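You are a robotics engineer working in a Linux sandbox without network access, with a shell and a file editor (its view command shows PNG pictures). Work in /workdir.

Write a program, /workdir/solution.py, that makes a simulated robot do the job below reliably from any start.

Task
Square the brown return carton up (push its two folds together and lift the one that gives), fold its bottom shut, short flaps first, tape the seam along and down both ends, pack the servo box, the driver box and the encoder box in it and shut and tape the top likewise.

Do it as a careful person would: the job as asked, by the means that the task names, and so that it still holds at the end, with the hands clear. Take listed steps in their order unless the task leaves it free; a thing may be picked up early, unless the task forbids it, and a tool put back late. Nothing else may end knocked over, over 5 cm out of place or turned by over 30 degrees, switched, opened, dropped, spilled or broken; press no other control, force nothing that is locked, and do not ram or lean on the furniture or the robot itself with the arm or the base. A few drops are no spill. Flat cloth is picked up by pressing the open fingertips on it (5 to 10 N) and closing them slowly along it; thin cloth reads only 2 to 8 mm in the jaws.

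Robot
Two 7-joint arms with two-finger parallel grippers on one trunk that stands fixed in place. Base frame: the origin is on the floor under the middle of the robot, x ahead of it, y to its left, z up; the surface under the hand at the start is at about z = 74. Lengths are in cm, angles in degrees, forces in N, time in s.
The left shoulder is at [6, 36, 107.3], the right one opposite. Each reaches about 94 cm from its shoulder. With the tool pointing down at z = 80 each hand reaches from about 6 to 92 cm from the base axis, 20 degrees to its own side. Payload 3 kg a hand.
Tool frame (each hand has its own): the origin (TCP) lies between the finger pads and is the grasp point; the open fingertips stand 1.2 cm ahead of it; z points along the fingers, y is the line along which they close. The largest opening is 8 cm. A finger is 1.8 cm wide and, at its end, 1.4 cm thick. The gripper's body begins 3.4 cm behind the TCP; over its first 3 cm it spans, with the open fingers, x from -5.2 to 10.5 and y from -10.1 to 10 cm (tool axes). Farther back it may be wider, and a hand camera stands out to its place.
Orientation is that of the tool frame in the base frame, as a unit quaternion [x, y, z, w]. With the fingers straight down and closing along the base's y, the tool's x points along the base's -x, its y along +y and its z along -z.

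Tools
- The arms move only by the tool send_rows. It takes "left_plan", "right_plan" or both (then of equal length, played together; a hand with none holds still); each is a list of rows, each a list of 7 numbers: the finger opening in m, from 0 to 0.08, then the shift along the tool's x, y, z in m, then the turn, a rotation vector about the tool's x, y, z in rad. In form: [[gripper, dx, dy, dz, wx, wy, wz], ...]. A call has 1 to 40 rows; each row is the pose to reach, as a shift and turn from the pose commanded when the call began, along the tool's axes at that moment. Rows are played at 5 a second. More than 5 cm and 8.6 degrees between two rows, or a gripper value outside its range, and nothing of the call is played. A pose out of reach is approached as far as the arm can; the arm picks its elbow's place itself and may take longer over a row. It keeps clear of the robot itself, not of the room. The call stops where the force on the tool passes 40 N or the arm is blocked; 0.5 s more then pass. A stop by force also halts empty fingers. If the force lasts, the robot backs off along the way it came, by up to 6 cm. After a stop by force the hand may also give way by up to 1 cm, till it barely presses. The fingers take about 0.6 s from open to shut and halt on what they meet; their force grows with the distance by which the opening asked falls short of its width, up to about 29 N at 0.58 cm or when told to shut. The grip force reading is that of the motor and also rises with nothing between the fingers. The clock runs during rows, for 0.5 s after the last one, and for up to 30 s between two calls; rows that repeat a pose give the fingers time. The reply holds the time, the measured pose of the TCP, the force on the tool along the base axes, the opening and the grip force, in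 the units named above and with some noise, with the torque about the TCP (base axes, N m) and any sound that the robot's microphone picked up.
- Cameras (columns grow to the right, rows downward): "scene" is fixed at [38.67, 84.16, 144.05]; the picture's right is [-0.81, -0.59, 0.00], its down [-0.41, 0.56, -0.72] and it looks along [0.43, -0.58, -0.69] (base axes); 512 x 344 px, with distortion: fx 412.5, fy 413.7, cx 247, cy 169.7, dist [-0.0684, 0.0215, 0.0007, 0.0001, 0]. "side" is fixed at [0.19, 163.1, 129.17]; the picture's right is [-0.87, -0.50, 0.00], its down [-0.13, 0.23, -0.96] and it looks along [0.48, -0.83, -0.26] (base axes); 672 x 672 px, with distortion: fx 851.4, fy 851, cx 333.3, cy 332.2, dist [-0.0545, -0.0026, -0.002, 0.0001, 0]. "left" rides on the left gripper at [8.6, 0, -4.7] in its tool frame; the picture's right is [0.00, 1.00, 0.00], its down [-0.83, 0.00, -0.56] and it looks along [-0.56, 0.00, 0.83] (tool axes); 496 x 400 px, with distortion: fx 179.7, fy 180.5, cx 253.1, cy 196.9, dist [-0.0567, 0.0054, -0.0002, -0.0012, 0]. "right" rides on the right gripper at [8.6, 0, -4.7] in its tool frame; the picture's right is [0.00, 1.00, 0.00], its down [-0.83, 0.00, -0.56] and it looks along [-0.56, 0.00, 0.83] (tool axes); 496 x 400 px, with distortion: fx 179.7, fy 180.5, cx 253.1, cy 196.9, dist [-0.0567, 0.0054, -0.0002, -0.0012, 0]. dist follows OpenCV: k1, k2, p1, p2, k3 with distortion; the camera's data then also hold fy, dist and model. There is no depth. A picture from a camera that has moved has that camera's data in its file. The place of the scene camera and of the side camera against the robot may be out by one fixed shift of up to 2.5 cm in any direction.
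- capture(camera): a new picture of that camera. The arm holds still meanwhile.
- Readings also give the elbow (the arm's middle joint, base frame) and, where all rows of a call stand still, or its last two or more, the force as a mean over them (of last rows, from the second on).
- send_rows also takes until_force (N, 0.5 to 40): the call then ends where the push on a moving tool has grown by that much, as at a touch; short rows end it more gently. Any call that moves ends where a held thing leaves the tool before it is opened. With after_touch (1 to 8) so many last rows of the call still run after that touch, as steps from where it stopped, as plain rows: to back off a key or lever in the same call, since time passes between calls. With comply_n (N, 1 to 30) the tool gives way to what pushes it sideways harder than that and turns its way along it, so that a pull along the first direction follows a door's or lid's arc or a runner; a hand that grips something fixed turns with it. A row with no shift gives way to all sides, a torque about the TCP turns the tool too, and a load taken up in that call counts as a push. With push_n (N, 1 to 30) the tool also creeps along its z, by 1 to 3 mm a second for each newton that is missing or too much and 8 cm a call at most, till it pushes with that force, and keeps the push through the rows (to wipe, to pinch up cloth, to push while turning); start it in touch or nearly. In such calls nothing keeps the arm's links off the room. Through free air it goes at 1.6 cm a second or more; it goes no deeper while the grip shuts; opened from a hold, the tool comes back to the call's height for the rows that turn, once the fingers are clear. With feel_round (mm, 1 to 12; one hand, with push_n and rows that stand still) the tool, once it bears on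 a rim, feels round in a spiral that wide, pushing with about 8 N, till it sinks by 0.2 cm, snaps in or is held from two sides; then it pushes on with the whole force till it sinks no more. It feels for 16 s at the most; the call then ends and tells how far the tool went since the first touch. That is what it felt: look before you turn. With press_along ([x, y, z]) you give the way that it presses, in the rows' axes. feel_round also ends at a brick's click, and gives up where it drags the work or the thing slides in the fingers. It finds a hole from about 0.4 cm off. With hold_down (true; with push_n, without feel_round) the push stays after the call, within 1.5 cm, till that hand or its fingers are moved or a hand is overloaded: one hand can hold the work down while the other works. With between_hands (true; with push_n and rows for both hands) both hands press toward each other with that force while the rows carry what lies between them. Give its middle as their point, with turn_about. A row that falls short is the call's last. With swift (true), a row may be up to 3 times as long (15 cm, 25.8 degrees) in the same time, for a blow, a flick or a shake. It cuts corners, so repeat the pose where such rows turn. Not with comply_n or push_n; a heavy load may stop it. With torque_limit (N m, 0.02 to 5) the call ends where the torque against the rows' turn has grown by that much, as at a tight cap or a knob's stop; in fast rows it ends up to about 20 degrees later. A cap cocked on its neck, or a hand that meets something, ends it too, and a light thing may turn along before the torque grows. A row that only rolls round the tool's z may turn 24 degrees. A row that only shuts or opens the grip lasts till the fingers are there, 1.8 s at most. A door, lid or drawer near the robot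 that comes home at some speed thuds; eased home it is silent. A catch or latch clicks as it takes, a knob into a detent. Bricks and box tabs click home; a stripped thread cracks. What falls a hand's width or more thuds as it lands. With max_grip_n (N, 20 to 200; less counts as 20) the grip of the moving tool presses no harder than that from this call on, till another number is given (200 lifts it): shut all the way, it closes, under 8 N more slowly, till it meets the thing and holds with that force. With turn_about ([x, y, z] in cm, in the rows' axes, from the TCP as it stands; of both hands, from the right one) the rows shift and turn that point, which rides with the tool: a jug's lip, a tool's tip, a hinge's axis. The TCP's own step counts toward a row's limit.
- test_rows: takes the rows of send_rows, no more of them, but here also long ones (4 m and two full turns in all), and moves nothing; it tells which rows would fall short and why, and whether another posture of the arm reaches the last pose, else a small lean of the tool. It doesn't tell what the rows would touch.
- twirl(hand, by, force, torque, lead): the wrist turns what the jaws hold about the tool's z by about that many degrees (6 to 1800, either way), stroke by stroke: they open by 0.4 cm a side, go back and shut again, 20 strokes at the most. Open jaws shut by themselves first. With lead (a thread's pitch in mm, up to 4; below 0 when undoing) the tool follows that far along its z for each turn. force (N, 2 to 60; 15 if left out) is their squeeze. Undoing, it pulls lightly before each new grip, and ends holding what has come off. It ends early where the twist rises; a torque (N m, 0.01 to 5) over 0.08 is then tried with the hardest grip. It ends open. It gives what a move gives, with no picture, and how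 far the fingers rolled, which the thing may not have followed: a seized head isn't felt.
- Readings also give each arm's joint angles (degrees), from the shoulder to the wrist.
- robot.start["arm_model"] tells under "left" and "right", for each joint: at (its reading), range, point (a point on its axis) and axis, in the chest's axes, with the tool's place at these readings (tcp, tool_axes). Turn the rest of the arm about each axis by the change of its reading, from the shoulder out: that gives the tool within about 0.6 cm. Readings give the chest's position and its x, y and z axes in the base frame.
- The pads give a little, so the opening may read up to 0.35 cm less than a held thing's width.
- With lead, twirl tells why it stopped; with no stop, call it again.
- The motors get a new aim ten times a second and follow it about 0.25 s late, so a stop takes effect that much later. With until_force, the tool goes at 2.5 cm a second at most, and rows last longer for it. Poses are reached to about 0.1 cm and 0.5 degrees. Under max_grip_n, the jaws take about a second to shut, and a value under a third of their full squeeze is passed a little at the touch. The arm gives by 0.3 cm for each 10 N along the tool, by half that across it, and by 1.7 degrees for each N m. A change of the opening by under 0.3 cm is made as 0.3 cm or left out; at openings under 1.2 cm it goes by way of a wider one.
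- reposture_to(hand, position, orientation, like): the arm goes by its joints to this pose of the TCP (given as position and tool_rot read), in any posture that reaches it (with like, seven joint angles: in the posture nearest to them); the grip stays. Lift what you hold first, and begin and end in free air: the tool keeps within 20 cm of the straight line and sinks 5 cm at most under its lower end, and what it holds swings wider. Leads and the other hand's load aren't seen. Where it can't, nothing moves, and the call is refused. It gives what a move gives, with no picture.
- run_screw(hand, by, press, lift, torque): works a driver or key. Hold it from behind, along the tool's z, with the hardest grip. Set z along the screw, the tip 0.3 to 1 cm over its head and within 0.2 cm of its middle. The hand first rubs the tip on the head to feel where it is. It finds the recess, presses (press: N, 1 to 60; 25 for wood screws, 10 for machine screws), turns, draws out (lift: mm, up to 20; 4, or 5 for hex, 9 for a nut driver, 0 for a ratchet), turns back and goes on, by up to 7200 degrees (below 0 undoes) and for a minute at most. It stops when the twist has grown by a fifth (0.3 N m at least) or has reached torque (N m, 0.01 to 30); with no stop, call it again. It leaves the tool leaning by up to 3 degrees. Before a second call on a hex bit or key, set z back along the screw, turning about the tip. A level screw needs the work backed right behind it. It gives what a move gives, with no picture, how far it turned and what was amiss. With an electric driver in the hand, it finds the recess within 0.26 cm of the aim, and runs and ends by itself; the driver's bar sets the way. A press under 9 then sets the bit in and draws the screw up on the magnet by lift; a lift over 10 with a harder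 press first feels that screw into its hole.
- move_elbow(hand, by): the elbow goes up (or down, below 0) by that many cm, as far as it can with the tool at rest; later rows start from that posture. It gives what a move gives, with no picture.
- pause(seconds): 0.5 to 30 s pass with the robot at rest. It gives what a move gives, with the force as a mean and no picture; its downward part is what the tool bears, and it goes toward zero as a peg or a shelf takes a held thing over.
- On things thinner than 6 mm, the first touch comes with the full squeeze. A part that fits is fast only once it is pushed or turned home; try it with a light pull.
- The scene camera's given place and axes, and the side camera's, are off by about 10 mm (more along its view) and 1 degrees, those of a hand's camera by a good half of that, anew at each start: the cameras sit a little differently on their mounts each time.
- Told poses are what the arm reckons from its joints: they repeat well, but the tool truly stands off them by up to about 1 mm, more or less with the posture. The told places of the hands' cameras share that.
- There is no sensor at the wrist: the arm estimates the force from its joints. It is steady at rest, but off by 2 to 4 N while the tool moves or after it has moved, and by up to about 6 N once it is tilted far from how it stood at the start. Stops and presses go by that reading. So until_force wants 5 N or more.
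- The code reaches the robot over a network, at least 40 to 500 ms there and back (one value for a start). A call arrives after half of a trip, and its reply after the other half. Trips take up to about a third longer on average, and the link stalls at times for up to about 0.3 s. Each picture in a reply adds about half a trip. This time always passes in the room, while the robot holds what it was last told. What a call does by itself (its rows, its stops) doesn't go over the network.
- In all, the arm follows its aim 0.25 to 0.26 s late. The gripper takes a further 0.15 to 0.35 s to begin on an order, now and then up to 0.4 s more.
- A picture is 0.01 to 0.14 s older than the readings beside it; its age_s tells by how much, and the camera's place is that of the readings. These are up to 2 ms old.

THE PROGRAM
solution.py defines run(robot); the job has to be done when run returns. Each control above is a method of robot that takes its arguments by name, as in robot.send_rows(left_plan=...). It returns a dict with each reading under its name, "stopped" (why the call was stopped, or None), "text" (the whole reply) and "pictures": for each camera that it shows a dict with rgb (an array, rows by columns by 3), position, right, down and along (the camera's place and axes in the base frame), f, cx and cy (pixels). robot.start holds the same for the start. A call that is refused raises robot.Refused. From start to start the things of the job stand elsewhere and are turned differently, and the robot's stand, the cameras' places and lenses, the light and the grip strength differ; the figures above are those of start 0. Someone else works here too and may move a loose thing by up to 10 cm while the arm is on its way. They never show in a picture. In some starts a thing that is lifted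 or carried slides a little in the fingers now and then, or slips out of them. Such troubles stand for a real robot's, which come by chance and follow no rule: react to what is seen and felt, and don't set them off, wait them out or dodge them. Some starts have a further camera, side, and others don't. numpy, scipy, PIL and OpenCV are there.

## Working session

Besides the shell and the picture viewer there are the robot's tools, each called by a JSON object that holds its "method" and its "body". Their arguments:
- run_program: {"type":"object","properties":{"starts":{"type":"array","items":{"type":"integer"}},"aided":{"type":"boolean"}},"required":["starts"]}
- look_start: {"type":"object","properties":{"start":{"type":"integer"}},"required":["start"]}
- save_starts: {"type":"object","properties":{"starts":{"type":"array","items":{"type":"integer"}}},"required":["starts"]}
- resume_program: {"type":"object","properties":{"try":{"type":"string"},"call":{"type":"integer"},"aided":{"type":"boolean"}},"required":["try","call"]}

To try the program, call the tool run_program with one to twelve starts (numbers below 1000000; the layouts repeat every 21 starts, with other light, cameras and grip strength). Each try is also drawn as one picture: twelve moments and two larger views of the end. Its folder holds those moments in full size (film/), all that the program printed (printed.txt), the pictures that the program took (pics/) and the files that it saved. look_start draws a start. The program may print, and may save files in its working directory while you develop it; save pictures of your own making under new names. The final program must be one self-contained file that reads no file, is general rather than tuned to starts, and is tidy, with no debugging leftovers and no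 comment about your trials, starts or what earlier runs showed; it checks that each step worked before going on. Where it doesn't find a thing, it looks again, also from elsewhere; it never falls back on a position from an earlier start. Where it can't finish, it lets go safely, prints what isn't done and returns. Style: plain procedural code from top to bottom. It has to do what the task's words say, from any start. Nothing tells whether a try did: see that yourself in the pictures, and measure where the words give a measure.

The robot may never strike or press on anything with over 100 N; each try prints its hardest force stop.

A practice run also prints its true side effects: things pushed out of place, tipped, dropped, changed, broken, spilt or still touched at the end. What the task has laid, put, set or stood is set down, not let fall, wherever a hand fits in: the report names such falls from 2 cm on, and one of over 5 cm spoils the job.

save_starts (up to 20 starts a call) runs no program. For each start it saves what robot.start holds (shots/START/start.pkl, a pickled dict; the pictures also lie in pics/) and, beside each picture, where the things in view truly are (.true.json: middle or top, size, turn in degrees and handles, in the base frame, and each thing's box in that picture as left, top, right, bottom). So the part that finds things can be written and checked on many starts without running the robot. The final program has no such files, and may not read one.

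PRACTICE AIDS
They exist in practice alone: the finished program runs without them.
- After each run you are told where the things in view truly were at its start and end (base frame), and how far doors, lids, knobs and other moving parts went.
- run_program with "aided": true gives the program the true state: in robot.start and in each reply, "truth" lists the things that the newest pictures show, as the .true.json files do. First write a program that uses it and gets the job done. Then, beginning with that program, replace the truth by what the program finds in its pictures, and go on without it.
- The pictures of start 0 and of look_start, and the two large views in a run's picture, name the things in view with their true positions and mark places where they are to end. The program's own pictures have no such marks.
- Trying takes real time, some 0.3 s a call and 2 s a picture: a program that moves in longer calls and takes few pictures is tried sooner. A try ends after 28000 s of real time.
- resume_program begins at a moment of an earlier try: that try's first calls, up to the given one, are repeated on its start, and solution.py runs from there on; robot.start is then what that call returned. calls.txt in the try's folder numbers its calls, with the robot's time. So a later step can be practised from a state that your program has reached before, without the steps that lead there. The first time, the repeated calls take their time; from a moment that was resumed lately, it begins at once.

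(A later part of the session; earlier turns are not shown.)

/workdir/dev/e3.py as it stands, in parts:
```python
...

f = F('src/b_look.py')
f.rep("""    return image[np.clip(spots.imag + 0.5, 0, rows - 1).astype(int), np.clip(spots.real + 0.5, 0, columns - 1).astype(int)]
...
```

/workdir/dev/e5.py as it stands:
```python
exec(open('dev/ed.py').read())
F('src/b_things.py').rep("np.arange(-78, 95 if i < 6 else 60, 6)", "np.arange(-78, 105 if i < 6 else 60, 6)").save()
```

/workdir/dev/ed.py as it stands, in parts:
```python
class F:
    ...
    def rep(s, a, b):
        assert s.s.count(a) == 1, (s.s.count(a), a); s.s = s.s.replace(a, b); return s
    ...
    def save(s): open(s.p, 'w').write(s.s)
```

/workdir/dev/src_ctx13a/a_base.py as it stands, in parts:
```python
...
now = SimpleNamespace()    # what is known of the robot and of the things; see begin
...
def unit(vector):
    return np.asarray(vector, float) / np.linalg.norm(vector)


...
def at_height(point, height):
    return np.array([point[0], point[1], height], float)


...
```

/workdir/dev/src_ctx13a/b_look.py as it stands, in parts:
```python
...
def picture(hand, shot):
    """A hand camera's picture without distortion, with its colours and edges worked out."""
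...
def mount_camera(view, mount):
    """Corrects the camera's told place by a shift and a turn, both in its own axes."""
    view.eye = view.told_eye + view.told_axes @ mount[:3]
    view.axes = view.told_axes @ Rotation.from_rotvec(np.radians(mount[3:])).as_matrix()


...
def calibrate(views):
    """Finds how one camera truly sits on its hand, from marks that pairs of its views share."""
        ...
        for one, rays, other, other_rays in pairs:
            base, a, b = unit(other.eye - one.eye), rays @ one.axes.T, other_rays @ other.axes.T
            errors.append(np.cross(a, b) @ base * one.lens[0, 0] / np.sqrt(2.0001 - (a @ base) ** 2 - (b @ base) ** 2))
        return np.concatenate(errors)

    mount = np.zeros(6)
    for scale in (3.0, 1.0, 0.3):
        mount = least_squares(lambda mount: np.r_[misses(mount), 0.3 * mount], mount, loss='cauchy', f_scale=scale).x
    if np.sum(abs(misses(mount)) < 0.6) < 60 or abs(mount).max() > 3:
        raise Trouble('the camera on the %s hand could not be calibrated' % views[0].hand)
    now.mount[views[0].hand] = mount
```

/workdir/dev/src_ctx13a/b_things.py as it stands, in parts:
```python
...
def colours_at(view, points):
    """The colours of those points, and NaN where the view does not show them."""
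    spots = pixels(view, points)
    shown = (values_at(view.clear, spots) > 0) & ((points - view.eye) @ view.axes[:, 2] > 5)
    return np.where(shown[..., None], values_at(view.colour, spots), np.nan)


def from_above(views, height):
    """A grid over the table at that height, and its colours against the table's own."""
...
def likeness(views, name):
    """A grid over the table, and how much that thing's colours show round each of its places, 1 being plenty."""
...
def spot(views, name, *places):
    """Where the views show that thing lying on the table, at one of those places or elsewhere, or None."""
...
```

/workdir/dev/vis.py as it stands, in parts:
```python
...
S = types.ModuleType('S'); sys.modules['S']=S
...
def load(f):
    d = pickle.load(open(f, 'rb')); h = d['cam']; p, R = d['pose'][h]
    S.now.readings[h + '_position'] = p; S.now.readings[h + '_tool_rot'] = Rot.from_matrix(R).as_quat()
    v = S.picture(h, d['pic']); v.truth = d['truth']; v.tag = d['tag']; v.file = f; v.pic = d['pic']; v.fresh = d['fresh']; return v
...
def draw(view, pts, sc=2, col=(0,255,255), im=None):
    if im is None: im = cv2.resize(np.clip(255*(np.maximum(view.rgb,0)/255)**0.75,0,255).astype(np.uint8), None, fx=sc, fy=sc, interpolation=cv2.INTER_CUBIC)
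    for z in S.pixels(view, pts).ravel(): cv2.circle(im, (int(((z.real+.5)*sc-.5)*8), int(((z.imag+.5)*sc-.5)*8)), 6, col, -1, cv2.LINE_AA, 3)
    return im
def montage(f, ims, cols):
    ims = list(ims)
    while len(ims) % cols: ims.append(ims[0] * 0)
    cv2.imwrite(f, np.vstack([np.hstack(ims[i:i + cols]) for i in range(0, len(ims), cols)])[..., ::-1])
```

View /workdir/runs/099_start1003/film.png

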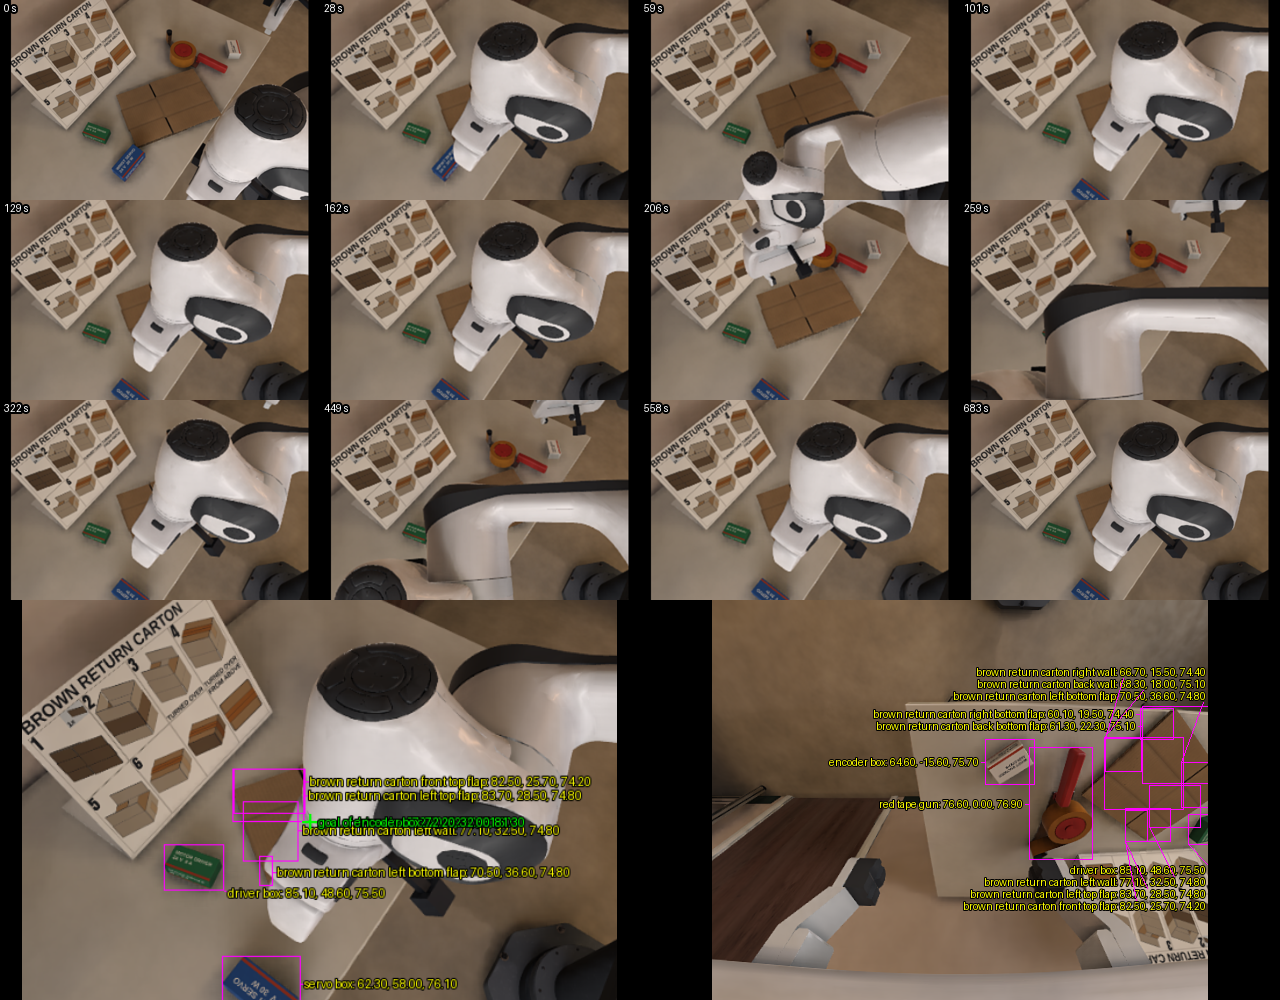

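```bash
cd /workdir; cat runs/099_start1003/pics/004_right.json; echo; cat > dev/raw.py <<'E'
exec(open('/workdir/dev/vis.py').read())
import json
from PIL import Image
def rawload(f):
    j = json.load(open(f[:-4] + '.json')); j['rgb'] = np.array(Image.open(f).convert('RGB'))
    v = S.picture(f[:-4].split('_')[-1], j); v.file = f; v.pic = j; return v
def rawpics(run): return [f for f in sorted(glob.glob(run + '/pics/*.png')) if not os.path.basename(f).startswith('000')]
def rawcalib(run):
    S.now.mount.update(left=np.zeros(6), right=np.zeros(6))
    vs = [rawload(f) for f in rawpics(run)[:12]]
    for h in S.HANDS: S.calibrate([v for v in vs if v.hand == h])
    return vs
E
cat > dev/t7.py <<'E'
exec(open('/workdir/dev/raw.py').read())
vs = rawcalib('runs/099_start1003'); S.now.edge = 54.0; print(S.now.mount)
g, c = S.likeness(vs, 'encoder box'); d = np.linalg.norm(g[..., :2] - [64.6, -15.6], axis=2)
print('hue', c[d < 2].max(), 'other', c[d > 8].max())
grid, col = S.from_above(vs, 3.4)
for k in (1, 2): print((100 * col[..., k][np.ix_(abs(grid[:, 0, 0] - 64.6) < 6, abs(grid[0, :, 1] + 15.6) < 6)]).round().astype(int))
print(S.spot(vs, 'encoder box', np.array([64.6, -15.6, 0])))
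montage('view/a.png', [np.clip(v.rgb * 1.6, 0, 255).astype(np.uint8) for v in vs if v.hand == 'right'], 3)
E
python3 dev/t7.py
```

```text
{"position": [49.92, -14.2, 111.05], "right": [-0.1773, 0.9841, 0.003], "down": [0.7628, 0.1354, 0.6323], "along": [0.6218, 0.1144, -0.7747], "f": 179.7, "cx": 253.1, "cy": 196.9, "fy": 180.5, "dist": [-0.0567, 0.0054, -0.0002, -0.0012, 0], "model": "radial", "age_s": 0.05}
{'left': array([-0.2 , -0.17,  0.14, -0.2 ,  0.26,  0.23]), 'right': array([-1.47, -1.43,  0.61, -1.08,  2.16,  0.52])}
hue 0.27024026899609366 other 0.2262880765248863
[[ 2  1  1  1  1  1  1  1  1  1  1  1  0  1  0  0  0  0  1  1  0  0  0  1]
 [ 2  1  1  1  2  1  1  1  1  1  1  1  1  1  0  0  0  0 -1  0 -1  0  0  0]
 [ 2  2  1  1  1  1  1  1  1  1  2  1  3  7  4  1  2  2  0  0 -1 -1  0  0]
 [ 2  2  2  2  1  2  2  1  3  4  3  4  9 10  3  3  2  0  0 -1 -1 -1 -1  0]
 [ 2  2  3  2  1  2  2  4  4  3  6 13 10  7  4  2 -1 -1  0 -1 -1 -1 -1 -1]
 [ 2  2  2  2  3  3  5  3  3  7 13 12 10  7  3  1 -1 -1 -1 -1 -1  0 -1 -1]
 [ 3  2  2  3  5  4  4  5 11 14 10  7  8  9  2  0  0 -1 -1  0  0  0  0  0]
 [ 4  2  3  4  3  3  6 12 12 10  7  8  9  2  0  0  0 -1  0  0  0  0  0  2]
 [ 3  4  5  4  3  9 12 11 10  7 14  7  1  0  0  0  0  0  0  0  1  0  1  2]
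 [ 4  4  3  4 10 12 13  9  6 14  3  0  0  0  0  0  0  0  0  0  0  2  2  3]
 [ 5  4  7 11 10 12  8  7 12  3  1  0  0  0  0  0  0  1  1  1  1  2  3  3]
 [ 3  5 10 10 12  5 12 11  1  0  0  1  0  0  0  1  0  1  1  1  3  3  4  3]
 [ 5  5 11 10  5 15  8  1  1  0  0  0  1  1  0  1  1  1  1  2  3  4  3  4]
 [ 5 10  6  8 17  3  1  0  1  0  0  1  1  0  1  1  1  2  2  3  3  4  4  5]
 [ 5  5 10 17  3  1  1  1  1  1  1  1  0  1  2  2  3  2  3  3  4  4  5  5]
 [ 5  9 13  3  2  1  1  1  1  0  0  1  1  1  2  2  3  4  4  4  4  5  5  6]
 [ 5  6  4  3  2  3  2  1  1  1  1  1  2  2  2  3  4  3  4  4  6  5  6  6]
 [ 5  5  5  5  4  3  2  2  1  1  1  2  2  3  3  3  3  4  5  5  6  5  5  6]
 [ 5  5  6  5  3  3  3  2  2  2  2  2  3  3  3  4  4  5  5  5  5  6  6  6]
 [ 5  5  4  5  5  3  3  2  2  2  3  4  3  4  4  4  5  5  5  6  6  6  6  6]
 [ 5  4  4  4  5  4  3  3  3  3  3  3  4  4  4  5  5  5  6  6  6  6  6  7]
 [ 5  4  4  4  5  5  3  3  3  3  4  4  4  4  5  5  5  5  6  6  6  6  6  6]
 [ 5  4  4  4  4  4  3  3  4  3  3  4  5  5  5  5  5  5  6  6  6  6  6  7]
 [ 4  4  4  4  3  3  3  3  4  4  4  4  5  5  5  5  5  6  6  6  6  6  7  7]]
[[ 3  2  2  2  2  2  2  2  2  1  1  1  2  1  0  1  1  1  1  0  1  1  1  1]
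 [ 2  3  3  3  2  2  2  2  1  1  1  1  2  1  0  1  1 -1  0  0 -1  0  1  1]
 [ 3  3  3  3  2  2  1  1  2  2  1  2  2  1  0  0  0  0  0  0  0 -1  0  1]
 [ 2  4  2  2  3  2  2  2  2  3  3  2  3  1  0  0  0  0  0  0  0  0 -1  0]
 [ 4  3  2  3  4  3  2  3  4  2  2  3  1  0  0 -1 -1 -1  0  0  0  0 -1  0]
 [ 4  3  3  3  2  3  4  3  2  2  3  2  2  0  0 -1 -1 -1 -1  0  0  0  0  0]
 [ 4  3  3  3  3  4  3  3  3  3  2  0  0  0 -1 -1 -1 -1  0  0  1  0  1  0]
 [ 4  4  3  5  4  3  3  4  2  2  0  0  0 -1 -1 -1  0  0 -1  0  0  1  1  1]
 [ 4  4  4  4  3  3  3  2  2  0  2 -1  0 -1 -1 -2 -1  0 -1  0  1  1  2  2]
 [ 5  4  5  3  4  3  3  1  0  2 -1  0 -1 -1 -1 -2 -1 -1  0  0  0  1  3  3]
 [ 5  5  4  4  3  3  1  0  1  0 -1 -1 -1 -1 -1 -1 -2 -1  0  1  0  2  3  3]
 [ 6  6  4  2  1  0  1  1 -2 -2 -1 -2 -2 -2 -2 -1 -1 -1  0  1  2  3  3  4]
 [ 6  5  5  3  0  3  0 -1 -1 -1 -2 -2 -2 -1 -1 -1  0  0  0  2  3  2  4  4]
 [ 7  7  5  2  3  0 -1 -1 -1 -2 -1 -1 -1 -1 -1 -1  1  0  1  2  3  4  3  5]
 [ 7  6  4  5  0  0  0 -1 -1 -1 -1 -1 -1  0  0  1  0  2  3  3  4  5  5  5]
 [ 8  9  5  3  2  0  0  0  0 -1  0 -1 -1  0  0  1  1  2  2  4  5  5  6  6]
 [10  8  7  5  3  4  2  0  0  0  0  0  0  0  1  2  2  3  4  5  5  6  7  7]
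 [ 8  8  7  6  5  4  2  1  0 -1  0  1  1  2  2  3  4  4  5  6  7  7  8  8]
 [ 9  8  8  8  6  4  3  2  1  1  1  2  2  3  4  3  4  6  5  6  8  7  7  7]
 [ 8  8  8  8  7  4  3  3  3  2  3  3  4  4  4  5  5  6  7  7  7  7  8  7]
 [ 8  7  7  7  7  5  4  3  3  3  3  4  4  5  5  5  6  7  7  7  8  8  8  8]
 [ 8  7  8  7  7  6  5  3  3  4  5  5  5  5  6  6  6  7  8  8  8  8  9  8]
 [ 7  7  7  6  5  5  4  4  4  4  5  5  6  6  6  7  7  8  8  8  8  8  8  9]
 [ 7  6  5  6  5  5  4  4  4  5  5  6  6  6  7  7  7  8  8  8  9  9  9  9]]
None
```

```bash
cd /workdir; cat > dev/t8.py <<'E'
exec(open('/workdir/dev/raw.py').read())
import itertools
from scipy.optimize import least_squares
def pairs_of(views):
    sift = cv2.SIFT_create(nfeatures=1500, contrastThreshold=0.012, enable_precise_upscale=True)
    marks = []
    for view in views:
        grey = cv2.normalize(np.sqrt(np.maximum(view.rgb.mean(axis=2), 0)), None, 0, 255, cv2.NORM_MINMAX, cv2.CV_8U)
        spots, looks = sift.detectAndCompute(grey, view.clear.astype(np.uint8))
        rays = np.array([(*spot.pt, 1.0) for spot in spots]) @ np.linalg.inv(view.lens).T
        marks.append((rays / np.linalg.norm(rays, axis=1)[:, None], looks))
    pairs = []
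    for i, j in itertools.combinations(range(len(views)), 2):
        nearest = cv2.BFMatcher().knnMatch(marks[i][1], marks[j][1], 2)
        matches = [(best.queryIdx, best.trainIdx) for best, other in nearest if best.distance < 0.8 * other.distance]
        first, second = np.array(matches, int).reshape(-1, 2).T
        pairs.append((views[i], marks[i][0][first], views[j], marks[j][0][second]))
    return pairs
def missfn(views, pairs):
    def misses(mount, split=False):
        for view in views: S.mount_camera(view, mount)
        errors = []
        for one, rays, other, other_rays in pairs:
            base, a, b = S.unit(other.eye - one.eye), rays @ one.axes.T, other_rays @ other.axes.T
            errors.append(np.cross(a, b) @ base * one.lens[0, 0] / np.sqrt(2.0001 - (a @ base) ** 2 - (b @ base) ** 2))
        return errors if split else np.concatenate(errors)
    return misses
if __name__ == '__main__':
  fs = rawpics('runs/099_start1003')
  allv = [rawload(f) for f in fs[:12] + fs[17:17 + 48]]
  for k in range(5):
    views = [v for v in allv[12 * k:12 * k + 12] if v.hand == 'right']
    print([os.path.basename(v.file)[:3] for v in views], [v.pic['age_s'] for v in views])
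    pairs = pairs_of(views); misses = missfn(views, pairs)
    mount = np.zeros(6)
    for scale in (3.0, 1.0, 0.3):
        mount = least_squares(lambda mount: np.r_[misses(mount), 0.3 * mount], mount, loss='cauchy', f_scale=scale).x
        print('  ', scale, mount, len(misses(mount)), np.sum(abs(misses(mount)) < 0.6))
    print('  ', [(len(e), int(np.sum(abs(e) < .6))) for e in misses(mount, True)])
E
python3 dev/t8.py
```

```text
['004', '008', '012', '015', '019', '022'] [0.05, 0.025, 0.043, 0.03, 0.042, 0.022]
   3.0 [-1.76 -0.68  0.73 -1.37  3.26 -0.34] 805 136
   1.0 [-1.51 -1.01  0.78 -1.06  2.63  0.01] 805 145
   0.3 [-1.47 -1.43  0.61 -1.08  2.16  0.52] 805 158
   [(53, 7), (88, 20), (42, 3), (49, 5), (80, 24), (45, 8), (34, 2), (32, 1), (49, 6), (51, 4), (55, 3), (41, 3), (68, 20), (41, 5), (77, 47)]
['053', '057', '060', '064', '067', '071'] [0.027, 0.039, 0.047, 0.041, 0.05, 0.05]
   3.0 [-1.52 -0.54  0.84 -1.12  3.33 -1.37] 724 122
   1.0 [-1.47 -0.63  0.76 -0.8   3.24 -1.44] 724 122
   0.3 [-1.31 -0.86  0.67 -0.53  2.96 -1.46] 724 132
   [(56, 8), (84, 15), (37, 9), (43, 6), (52, 17), (42, 4), (27, 2), (50, 8), (35, 1), (51, 6), (54, 1), (32, 3), (61, 11), (38, 5), (62, 36)]
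['080', '083', '087', '090', '094', '097'] [0.043, 0.036, 0.033, 0.047, 0.036, 0.047]
   3.0 [-1.86 -0.49  0.69 -1.43  3.82 -1.22] 726 127
   1.0 [ 0.21 -0.02  0.22 -0.59  0.52 -0.06] 726 197
   0.3 [ 0.45  0.05  0.28 -0.51  0.14  0.13] 726 201
   [(54, 4), (81, 23), (49, 15), (51, 13), (46, 15), (55, 6), (30, 3), (33, 4), (46, 8), (48, 20), (42, 8), (24, 7), (65, 28), (37, 8), (65, 39)]
['104', '108', '111', '115', '118', '122'] [0.039, 0.037, 0.023, 0.031, 0.024, 0.046]
   3.0 [ 0.53 -0.7   0.55 -0.88  0.16 -0.07] 784 223
   1.0 [ 0.51 -0.19  0.35 -0.54  0.1   0.1 ] 784 242
   0.3 [ 0.45  0.02  0.33 -0.45  0.18  0.07] 784 244
   [(55, 7), (79, 30), (45, 13), (42, 15), (62, 21), (43, 4), (42, 6), (38, 10), (55, 14), (38, 14), (38, 12), (43, 13), (90, 35), (43, 12), (71, 38)]
['130', '133', '136', '140', '143', '146'] [0.043, 0.024, 0.049, 0.022, 0.026, 0.034]
   3.0 [-1.66 -1.21  0.56 -1.45  2.95 -0.35] 834 141
   1.0 [ 0.47 -0.12  0.37 -0.49  0.17  0.05] 834 264
   0.3 [ 0.55  0.07  0.33 -0.33  0.07  0.04] 834 270
   [(49, 11), (58, 23), (53, 14), (60, 17), (65, 26), (39, 5), (41, 2), (43, 7), (45, 6), (58, 25), (56, 17), (56, 13), (80, 45), (39, 11), (92, 48)]
```

View /workdir/view/a.png

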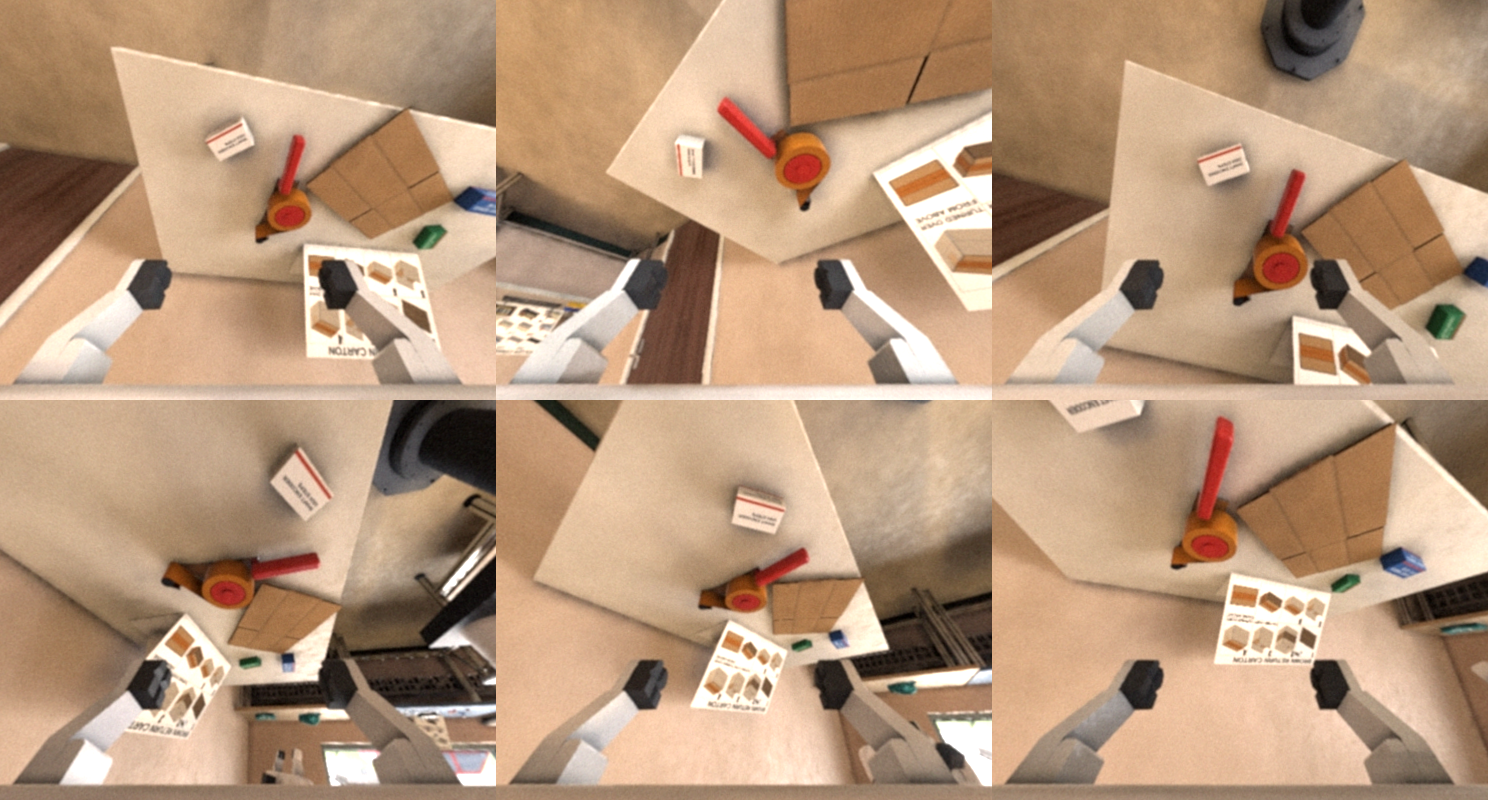

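```bash
cd /workdir; cat > dev/t9.py <<'E'
__name__ = 'x'
exec(open('/workdir/dev/t8.py').read())
part = int(sys.argv[1]); out = {}
sets = {}
for run in sorted(glob.glob('runs/*_start*')):
    k = run.split('start')[-1]
    if len(glob.glob(run + '/look_00[1-9]_survey_*.pkl')) == 9: sets[k] = ('pkl', run)
    elif run.startswith('runs/099'): sets[k] = ('raw', run)
print(len(sets))
for n, (k, (kind, run)) in enumerate(sorted(sets.items())):
    if n % 2 != part: continue
    groups = [[load(f) for f in sorted(glob.glob(run + '/look_*_survey_*.pkl'))[:12]]] if kind == 'pkl' else [[rawload(f) for f in rawpics(run)[:12]]]
    if k == '1003': groups += [[rawload(f) for f in rawpics(run)[17 + 12 * i:29 + 12 * i]] for i in range(8)]
    for g, vs in enumerate(groups):
        for h in S.HANDS:
            views = [v for v in vs if v.hand == h]; pairs = pairs_of(views)
            light = {id(v): types.SimpleNamespace(told_eye=v.told_eye, told_axes=v.told_axes, lens=v.lens) for v in views}
            out[k, g, h] = (list(light.values()), [(light[id(a)], r, light[id(b)], s) for a, r, b, s in pairs])
pickle.dump(out, open('dev/pairs%d.pkl' % part, 'wb'))
E
export OMP_NUM_THREADS=1; (python3 dev/t9.py 0 & python3 dev/t9.py 1; wait); df -h /workdir | tail -1
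```

```text
124
124
/dev/vda        252G   14G   68G  17% /
```

```bash
cd /workdir; cat > dev/t10.py <<'E'
__name__ = 'x'
exec(open('/workdir/dev/t8.py').read())
D = pickle.load(open('dev/pairs%s.pkl' % sys.argv[1], 'rb'))
def old(misses):
    mount = np.zeros(6)
    for scale in (3.0, 1.0, 0.3):
        mount = least_squares(lambda mount: np.r_[misses(mount), 0.3 * mount], mount, loss='cauchy', f_scale=scale).x
    return mount
def new(misses):
    mount = np.zeros(6)
    for scale in (3.0, 1.5, 0.7, 0.3):
        near = abs(misses(mount)) < 3 * scale + 1
        mount = least_squares(lambda mount: np.r_[misses(mount)[near], 0.3 * mount], mount, loss='cauchy', f_scale=scale).x
    return mount
res = {}
for key, (views, pairs) in D.items():
    misses = missfn(views, pairs); a, b = old(misses), new(misses)
    na, nb = (int(np.sum(abs(misses(m)) < 0.6)) for m in (a, b)); res[key] = (a, b, na, nb, len(misses(a)))
    if abs(a - b).max() > 0.15 or key[0] == '1003' and key[2] == 'right': print(key, a, b, na, nb, len(misses(a)), flush=True)
M = np.array([r[1] for r in res.values()]); print('std', M.std(axis=0), 'max', abs(M).max(axis=0), 'least inliers', sorted(r[3] for r in res.values())[:8])
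E
export OMP_NUM_THREADS=1; (python3 dev/t10.py 0 > view/o0.txt & python3 dev/t10.py 1 > view/o1.txt; wait); cat view/o0.txt view/o1.txt
```

```text
('1003', 0, 'right') [-1.47 -1.43  0.61 -1.08  2.16  0.52] [ 0.51  0.11  0.21 -0.28  0.06  0.05] 158 255 805
('1003', 1, 'right') [-1.31 -0.86  0.67 -0.53  2.96 -1.46] [ 0.29  0.16  0.35 -0.44  0.46 -0.09] 132 208 724
('1003', 2, 'right') [ 0.45  0.05  0.28 -0.51  0.14  0.13] [ 0.48  0.06  0.29 -0.5   0.1   0.15] 201 201 726
('1003', 3, 'right') [ 0.45  0.02  0.33 -0.45  0.18  0.07] [ 0.44  0.06  0.32 -0.43  0.19  0.07] 244 242 784
('1003', 4, 'right') [ 0.55  0.07  0.33 -0.33  0.07  0.04] [ 0.57  0.09  0.32 -0.33  0.04  0.06] 270 268 834
('1003', 5, 'right') [ 0.44  0.16  0.31 -0.21  0.21 -0.14] [ 0.45  0.19  0.33 -0.19  0.2  -0.14] 228 228 733
('1003', 6, 'right') [ 0.41  0.01  0.29 -0.32  0.29 -0.01] [ 0.44  0.01  0.3  -0.31  0.22  0.07] 204 199 780
('1003', 7, 'left') [ 0.8  -1.64  1.52 -1.17 -1.17  1.21] [-0.08 -0.3   0.32 -0.24  0.08  0.37] 199 264 921
('1003', 7, 'right') [ 0.46  0.11  0.4  -0.32  0.25 -0.24] [ 0.47  0.11  0.38 -0.32  0.22 -0.23] 231 232 730
('1003', 8, 'right') [ 0.5   0.25  0.38 -0.19  0.12 -0.22] [ 0.51  0.28  0.37 -0.18  0.1  -0.2 ] 261 258 828
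('1005', 0, 'right') [-0.66 -0.25  1.87 -0.69  0.46 -0.27] [-0.3  -0.07  1.84 -0.53 -0.01 -0.19] 171 183 633
('108', 0, 'right') [ 0.18 -0.19 -0.9  -0.15  0.13 -0.1 ] [-0.14  0.32 -1.09 -0.01  0.57 -0.31] 145 154 694
('111', 0, 'right') [-0.78 -0.37 -0.71 -0.59  0.33  0.44] [-0.56  0.   -0.74 -0.52  0.18  0.33] 142 144 717
('126', 0, 'right') [-0.21 -0.6   0.48 -0.01  0.94 -0.3 ] [-0.2  -0.42  0.42  0.08  0.96 -0.36] 147 149 563
('139', 0, 'right') [ 0.16 -0.63  1.14 -0.49  0.64  0.43] [ 0.31 -0.01  0.99 -0.3   0.65  0.17] 190 211 762
('185', 0, 'right') [-0.93 -0.17  0.44 -0.29  0.49  0.16] [-0.76 -0.25  0.48 -0.28  0.32  0.17] 172 172 668
std [0.33 0.31 0.63 0.35 0.42 0.34] max [0.87 0.85 1.84 1.27 1.33 1.11] least inliers [131, 137, 140, 144, 148, 148, 149, 149]
('199', 0, 'right') [-0.71 -0.28  0.67 -0.24 -0.14 -0.4 ] [-0.67  0.02  0.7  -0.17 -0.04 -0.61] 186 192 810
('20', 0, 'right') [ 0.35 -0.54  2.21 -0.41  0.29 -0.36] [ 0.18 -0.53  2.05 -0.4   0.52 -0.36] 151 149 553
std [0.36 0.35 0.64 0.34 0.37 0.36] max [1.47 1.02 2.05 0.92 1.01 0.93] least inliers [92, 113, 132, 135, 137, 141, 145, 148]
```

```bash
cd /workdir; cat > dev/t11.py <<'E'
__name__ = 'x'
exec(open('/workdir/dev/t8.py').read())
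D = pickle.load(open('dev/pairs%s.pkl' % sys.argv[1], 'rb'))
def fit(misses, scales, k, c):
    mount = np.zeros(6)
    for scale in scales:
        near = abs(misses(mount)) < k * scale + c
        mount = least_squares(lambda mount: np.r_[misses(mount)[near], 0.3 * mount], mount, loss='cauchy', f_scale=scale).x
    return mount
V = dict(a=((3, 1.5, .7, .3), 3, 1), b=((4, 3, 2, 1.3, .8, .5, .3), 3, 0), c=((3, 2, 1.3, .8, .5, .3), 4, 0), d=((2, 1.5, 1, .7, .5, .3), 6, 0))
rng = np.random.default_rng(1); errs = {v: [] for v in V}
for key, (views, pairs) in D.items():
    misses = missfn(views, pairs); ref = fit(misses, *V['b'])
    if np.sum(abs(misses(ref)) < .6) / len(misses(ref)) > 0.42: continue
    for _ in range(4):
        off = ref - 1.7 * rng.normal(size=6) * [.34, .34, .64, .35, .35, .35]
        for v in V: errs[v].append(abs(fit(lambda m: misses(m + off), *V[v]) + off - ref).max())
for v, e in errs.items(): print(v, len(e), np.percentile(e, [50, 90, 99, 100]), np.sum(np.array(e) > 0.6))
E
export OMP_NUM_THREADS=1; (python3 dev/t11.py 0 > view/o0.txt & python3 dev/t11.py 1 > view/o1.txt; wait); cat view/o0.txt view/o1.txt; python3 - <<'E'
import json, glob, os
for f in sorted(glob.glob('/workdir/runs/099_start1005/pics/*.json'))[16:75]:
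    j = json.load(open(f)); 
    if 'right' in f: print(os.path.basename(f)[:-5], j['position'], end=' | ')
E
```

```text
a 536 [0.03 0.07 0.18 0.36] 0
b 536 [0.01 0.02 0.12 0.51] 0
c 536 [0.02 0.05 0.14 0.16] 0
d 536 [0.02 0.07 0.2  0.5 ] 0
a 476 [0.03 0.07 0.25 0.29] 0
b 476 [0.01 0.02 0.11 0.16] 0
c 476 [0.02 0.06 0.23 0.3 ] 0
d 476 [0.03 0.07 0.26 0.3 ] 0
029_right [60.54, -23.76, 93.97] | 032_right [55.95, -18.55, 94.04] | 034_right [70.13, -22.23, 86.58] | 045_right [56.11, -26.46, 94.04] | 047_right [51.75, -21.25, 94.04] | 051_right [71.58, -9.22, 100.9] | 054_right [64.39, -3.4, 101.08] | 056_right [61.04, 0.03, 84.02] | 062_right [71.51, -9.07, 101.06] | 064_right [64.36, -3.48, 101.03] | 067_right [61.05, -0.04, 83.96] | 072_right [71.54, -9.12, 101.04] | 074_right [64.37, -3.58, 100.94] | 077_right [61.03, 0.01, 84.04] | 088_right [75.81, -20.09, 101.07] | 090_right [69.71, -13.37, 101.1] | 128_right [46.32, -2.9, 107.08] | 145_right [46.25, -3.0, 107.14] | 160_right [46.25, -3.14, 112.29] | 170_right [46.34, -3.36, 112.19] | 179_right [46.58, -3.51, 112.34] | 181_right [75.77, -19.61, 101.04] | 183_right [70.0, -11.96, 100.96] | 186_right [67.32, -8.28, 84.04] | 200_right [47.11, -3.85, 112.15] | 202_right [74.88, -28.6, 101.13] | 204_right [69.46, -21.3, 101.06] | 206_right [71.49, -19.24, 83.98] | 212_right [47.05, -3.52, 112.28] | 214_right [77.8, -27.39, 101.2] | 217_right [72.29, -18.47, 101.05] | 219_right [71.48, -19.16, 83.95] | 224_right [47.31, -3.86, 112.24] | 227_right [77.9, -27.25, 101.08] | 229_right [72.39, -18.43, 101.11] | 231_right [71.63, -19.17, 84.02] | 236_right [47.33, -3.39, 112.32] | 239_right [77.81, -27.4, 101.08] | 241_right [72.33, -18.41, 100.96] | 243_right [71.47, -19.21, 84.08] | 
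```

```bash
cd /workdir; python3 - <<'E'
exec(open('dev/ed.py').read())
F('src/b_look.py').rep('''    for scale in (3.0, 1.0, 0.3):
        mount = least_squares(lambda mount: np.r_[misses(mount), 0.3 * mount], mount, loss='cauchy', f_scale=scale).x
''', '''    for scale in (4.0, 3.0, 2.0, 1.3, 0.8, 0.5, 0.3):
        likely = abs(misses(mount)) < 3 * scale    # most of the matches may be false
        mount = least_squares(lambda mount: np.r_[misses(mount)[likely], 0.3 * mount], mount,
                              loss='cauchy', f_scale=scale).x
''').rep("abs(mount).max() > 3:", "abs(mount).max() > 3.5:").save()
E
cat > dev/t12.py <<'E'
exec(open('/workdir/dev/raw.py').read())
run = 'runs/099_start1005'
vs = rawcalib(run); S.now.edge = 54.0; print(S.now.mount)
ims = []
for a, b, c in ((51, 54, 56), (62, 64, 67), (72, 74, 77), (202, 204, 206), (214, 217, 219), (239, 241, 243)):
    va, vb, vc = (rawload(run + '/pics/%03d_right.png' % k) for k in (a, b, c))
    t = S.spot([va, vb], S.GUN, np.array([75.2, 2.4, 0]) if a < 100 else np.array([85.5, -17, 0]))
    pts = S.at_height(t.centre + 1.8 * t.across, S.TABLE + 4) + np.outer([-10, -7, -4.5, 0.5], t.along)
    col = S.colours_at(vc, pts); print(t.centre, t.yaw, t.score, col[:, 1] - col[:, 2])
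    ims.append(draw(vc, pts, sc=1))
montage('view/a.png', ims, 3)
E
python3 dev/t12.py
```

```text
{'left': array([-0.17,  0.17,  1.13, -0.16,  0.81, -0.67]), 'right': array([-0.32, -0.04,  1.84, -0.52,  0.  , -0.22])}
[74.93  2.55  0.  ] 1.7956332728860787 0.8664102246020882 [ 1.17  1.1   1.01 -0.07]
[74.93  2.52  0.  ] 1.8359821559290879 0.8454147380136667 [  nan  1.1   1.   -0.04]
[74.93  2.52  0.  ] 1.8045418793732324 0.8476661221445303 [ 1.12  1.1   1.   -0.07]
[ 85.03 -14.98   0.  ] 8.915584801124595 0.8502675622857445 [ 1.1   1.02  0.88 -0.06]
[ 85.05 -14.95   0.  ] 8.945979650470832 0.8301630049520948 [ 1.07  1.    0.92 -0.04]
[ 85.04 -14.95   0.  ] 8.927273436745963 0.8260891382085966 [ 1.12  1.04  0.97 -0.06]
```

View /workdir/view/a.png

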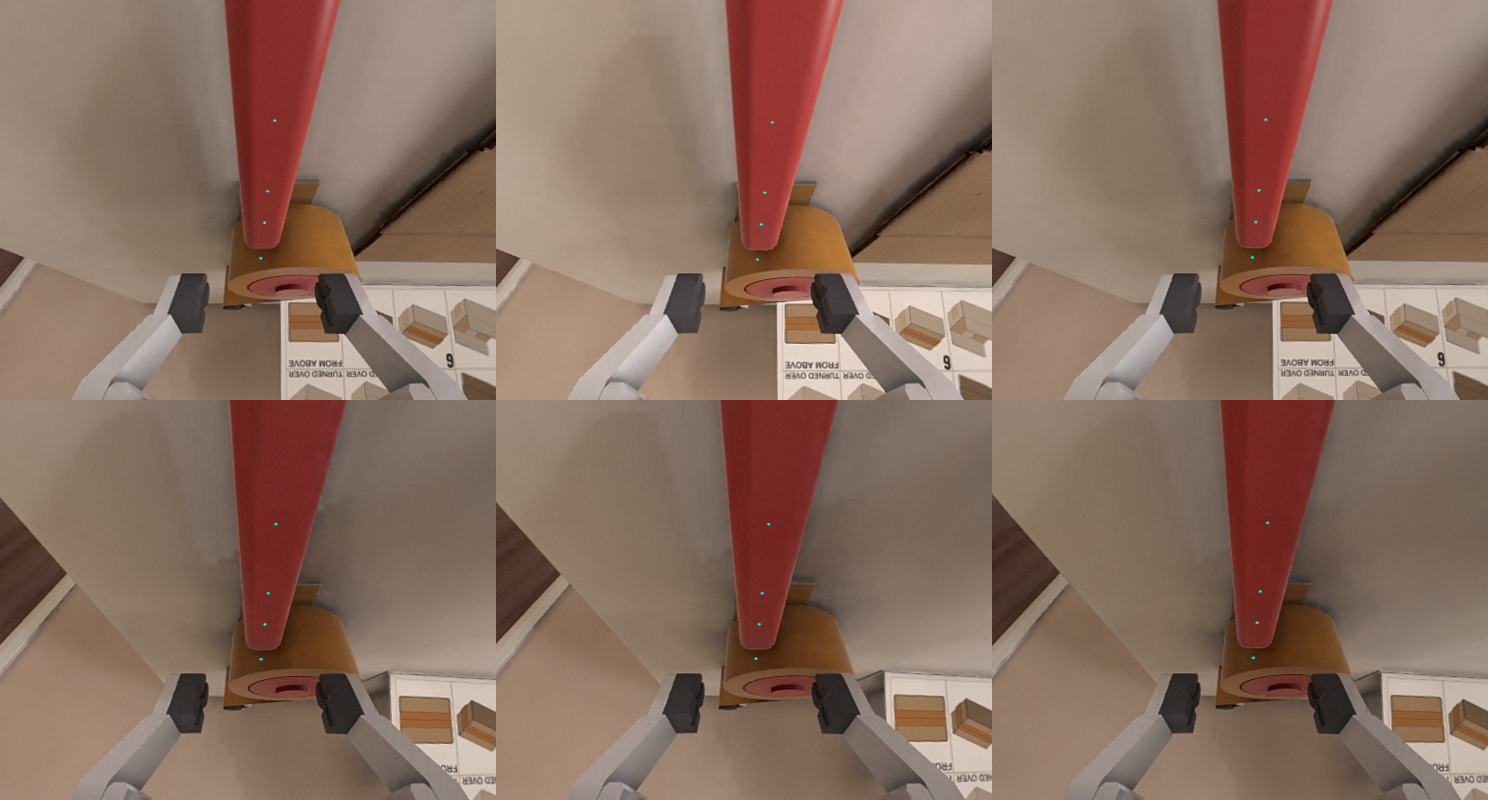

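```bash
cd /workdir; sed -i 's/@ view.axes\[:, 2\] > 5)/@ view.axes[:, 2] > 1.5)/' src/b_things.py; grep -n "> 1.5)" src/b_things.py; python3 - <<'E'
import json, glob, os
for s, sl in (('1006', slice(16, 60)), ('1011', slice(16, 150))):
  print()
  for f in sorted(glob.glob('/workdir/runs/099_start%s/pics/*.json' % s))[sl]:
    j = json.load(open(f)); 
    print(os.path.basename(f)[:5], '%.0f,%.0f,%.0f' % tuple(j['position']), end=' | ')
E
```

```text
63:    shown = (values_at(view.clear, spots) > 0) & ((points - view.eye) @ view.axes[:, 2] > 1.5)

029_r 62,-25,94 | 032_r 57,-20,94 | 034_r 59,-23,86 | 045_r 56,-26,94 | 047_r 52,-21,94 | 051_r 69,-10,101 | 054_r 61,-5,101 | 056_r 58,-0,84 | 068_r 76,-20,101 | 070_r 70,-13,101 | 074_l 61,37,101 | 077_l 56,29,101 | 084_l 58,29,101 | 087_l 52,22,101 | 094_l 58,28,101 | 096_l 52,22,101 | 116_l 46,39,107 | 117_r 46,-3,107 | 135_l 46,39,107 | 136_r 46,-3,107 | 150_l 46,39,112 | 151_r 46,-3,112 | 160_l 46,39,112 | 161_r 46,-3,112 | 163_l 42,34,112 | 164_r 53,-7,112 | 170_l 46,38,112 | 171_r 47,-4,112 | 180_l 46,38,112 | 181_r 47,-4,112 | 189_l 46,38,112 | 190_r 47,-4,112 | 192_r 76,-19,101 | 194_r 70,-12,101 | 196_r 67,-8,84 | 210_l 78,19,112 | 212_l 46,13,112 | 246_l 78,19,112 | 248_l 46,13,112 | 259_l 46,-3,112 | 261_l 46,39,112 | 271_r 76,-20,101 | 273_r 70,-13,101 | 276_l 50,42,107 | 
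028_l 57,55,94 | 031_l 56,49,94 | 033_l 58,46,86 | 043_l 57,57,94 | 046_l 56,50,94 | 048_l 57,55,94 | 051_l 56,49,94 | 053_l 58,46,86 | 064_l 54,62,94 | 066_l 54,55,94 | 069_l 54,62,94 | 071_l 54,55,94 | 075_r 76,-30,94 | 078_r 73,-24,94 | 080_r 73,-26,87 | 090_r 56,-26,94 | 093_r 52,-21,94 | 096_r 72,-15,101 | 099_r 66,-9,101 | 101_r 64,-10,84 | 112_r 76,-20,101 | 114_r 70,-13,101 | 118_l 68,34,101 | 120_l 63,26,101 | 127_l 58,29,101 | 129_l 52,22,101 | 149_l 46,39,107 | 150_r 46,-3,107 | 166_l 46,39,107 | 167_r 46,-3,107 | 182_l 46,39,112 | 183_r 46,-3,112 | 191_l 47,40,112 | 193_r 46,-2,112 | 201_l 46,39,112 | 202_r 46,-2,112 | 204_r 76,-19,101 | 206_r 70,-12,101 | 208_r 67,-9,84 | 222_l 78,19,112 | 224_l 46,13,112 | 258_l 78,19,112 | 260_l 46,13,112 | 270_l 46,-3,112 | 272_l 46,39,112 | 282_r 76,-20,101 | 284_r 70,-13,101 | 287_l 53,44,107 | 288_r 51,-6,107 | 303_l 46,39,107 | 304_r 46,-3,107 | 318_l 45,36,105 | 319_r 45,-6,105 | 327_l 46,36,105 | 328_r 46,-5,105 | 336_l 46,37,105 | 337_r 45,-5,105 | 341_l 72,70,94 | 343_l 73,60,94 | 345_l 84,72,88 | 354_l 46,37,105 | 355_r 45,-5,105 | 358_l 72,70,94 | 360_l 73,60,94 | 362_l 84,72,88 | 367_l 46,37,105 | 368_r 45,-5,105 | 372_l 72,70,94 | 374_l 73,60,94 | 376_l 77,58,87 | 384_l 53,72,94 | 386_l 54,65,94 | 388_l 54,70,89 | 400_l 61,19,103 | 402_l 55,18,103 | 405_l 46,37,105 | 406_r 45,-5,105 | 409_l 50,46,111 | 410_r 50,-14,111 | 412_l 56,70,108 | 413_r 56,8,108 | 415_l 74,72,106 | 416_r 59,-14,109 | 419_l 66,38,112 | 420_r 70,-26,105 | 422_l 54,24,108 | 423_r 56,-30,106 | 425_l 50,38,102 | 426_r 50,-6,102 | 432_l 54,62,94 | 434_l 54,55,94 | 436_l 54,58,88 | 445_l 46,37,105 | 446_r 46,-5,105 | 450_l 50,46,111 | 451_r 50,-14,111 | 453_l 56,70,108 | 454_r 56,8,108 | 456_l 74,72,106 | 457_r 59,-14,109 | 459_l 66,38,112 |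 460_r 70,-26,105 | 462_l 54,24,108 | 463_r 56,-30,106 | 465_l 50,38,102 | 466_r 50,-6,102 | 471_l 54,61,94 | 473_l 54,54,94 | 475_l 55,60,88 | 486_l 61,19,103 | 488_l 55,18,103 | 491_l 46,36,105 | 492_r 45,-5,105 | 495_r 56,-26,94 | 497_r 52,-21,94 | 499_r 53,-18,89 | 510_r 62,6,103 | 512_r 55,9,103 | 515_l 46,37,105 | 516_r 45,-5,105 | 522_l 46,36,105 | 523_r 45,-5,105 | 534_l 46,36,105 | 535_r 45,-5,105 | 537_r 76,-19,101 | 539_r 70,-11,101 | 541_r 68,-9,84 | 554_l 78,19,105 | 556_l 46,13,105 | 562_l 78,19,105 | 564_l 46,13,105 | 598_l 78,19,105 | 600_l 46,13,105 | 609_l 46,-3,105 | 
```

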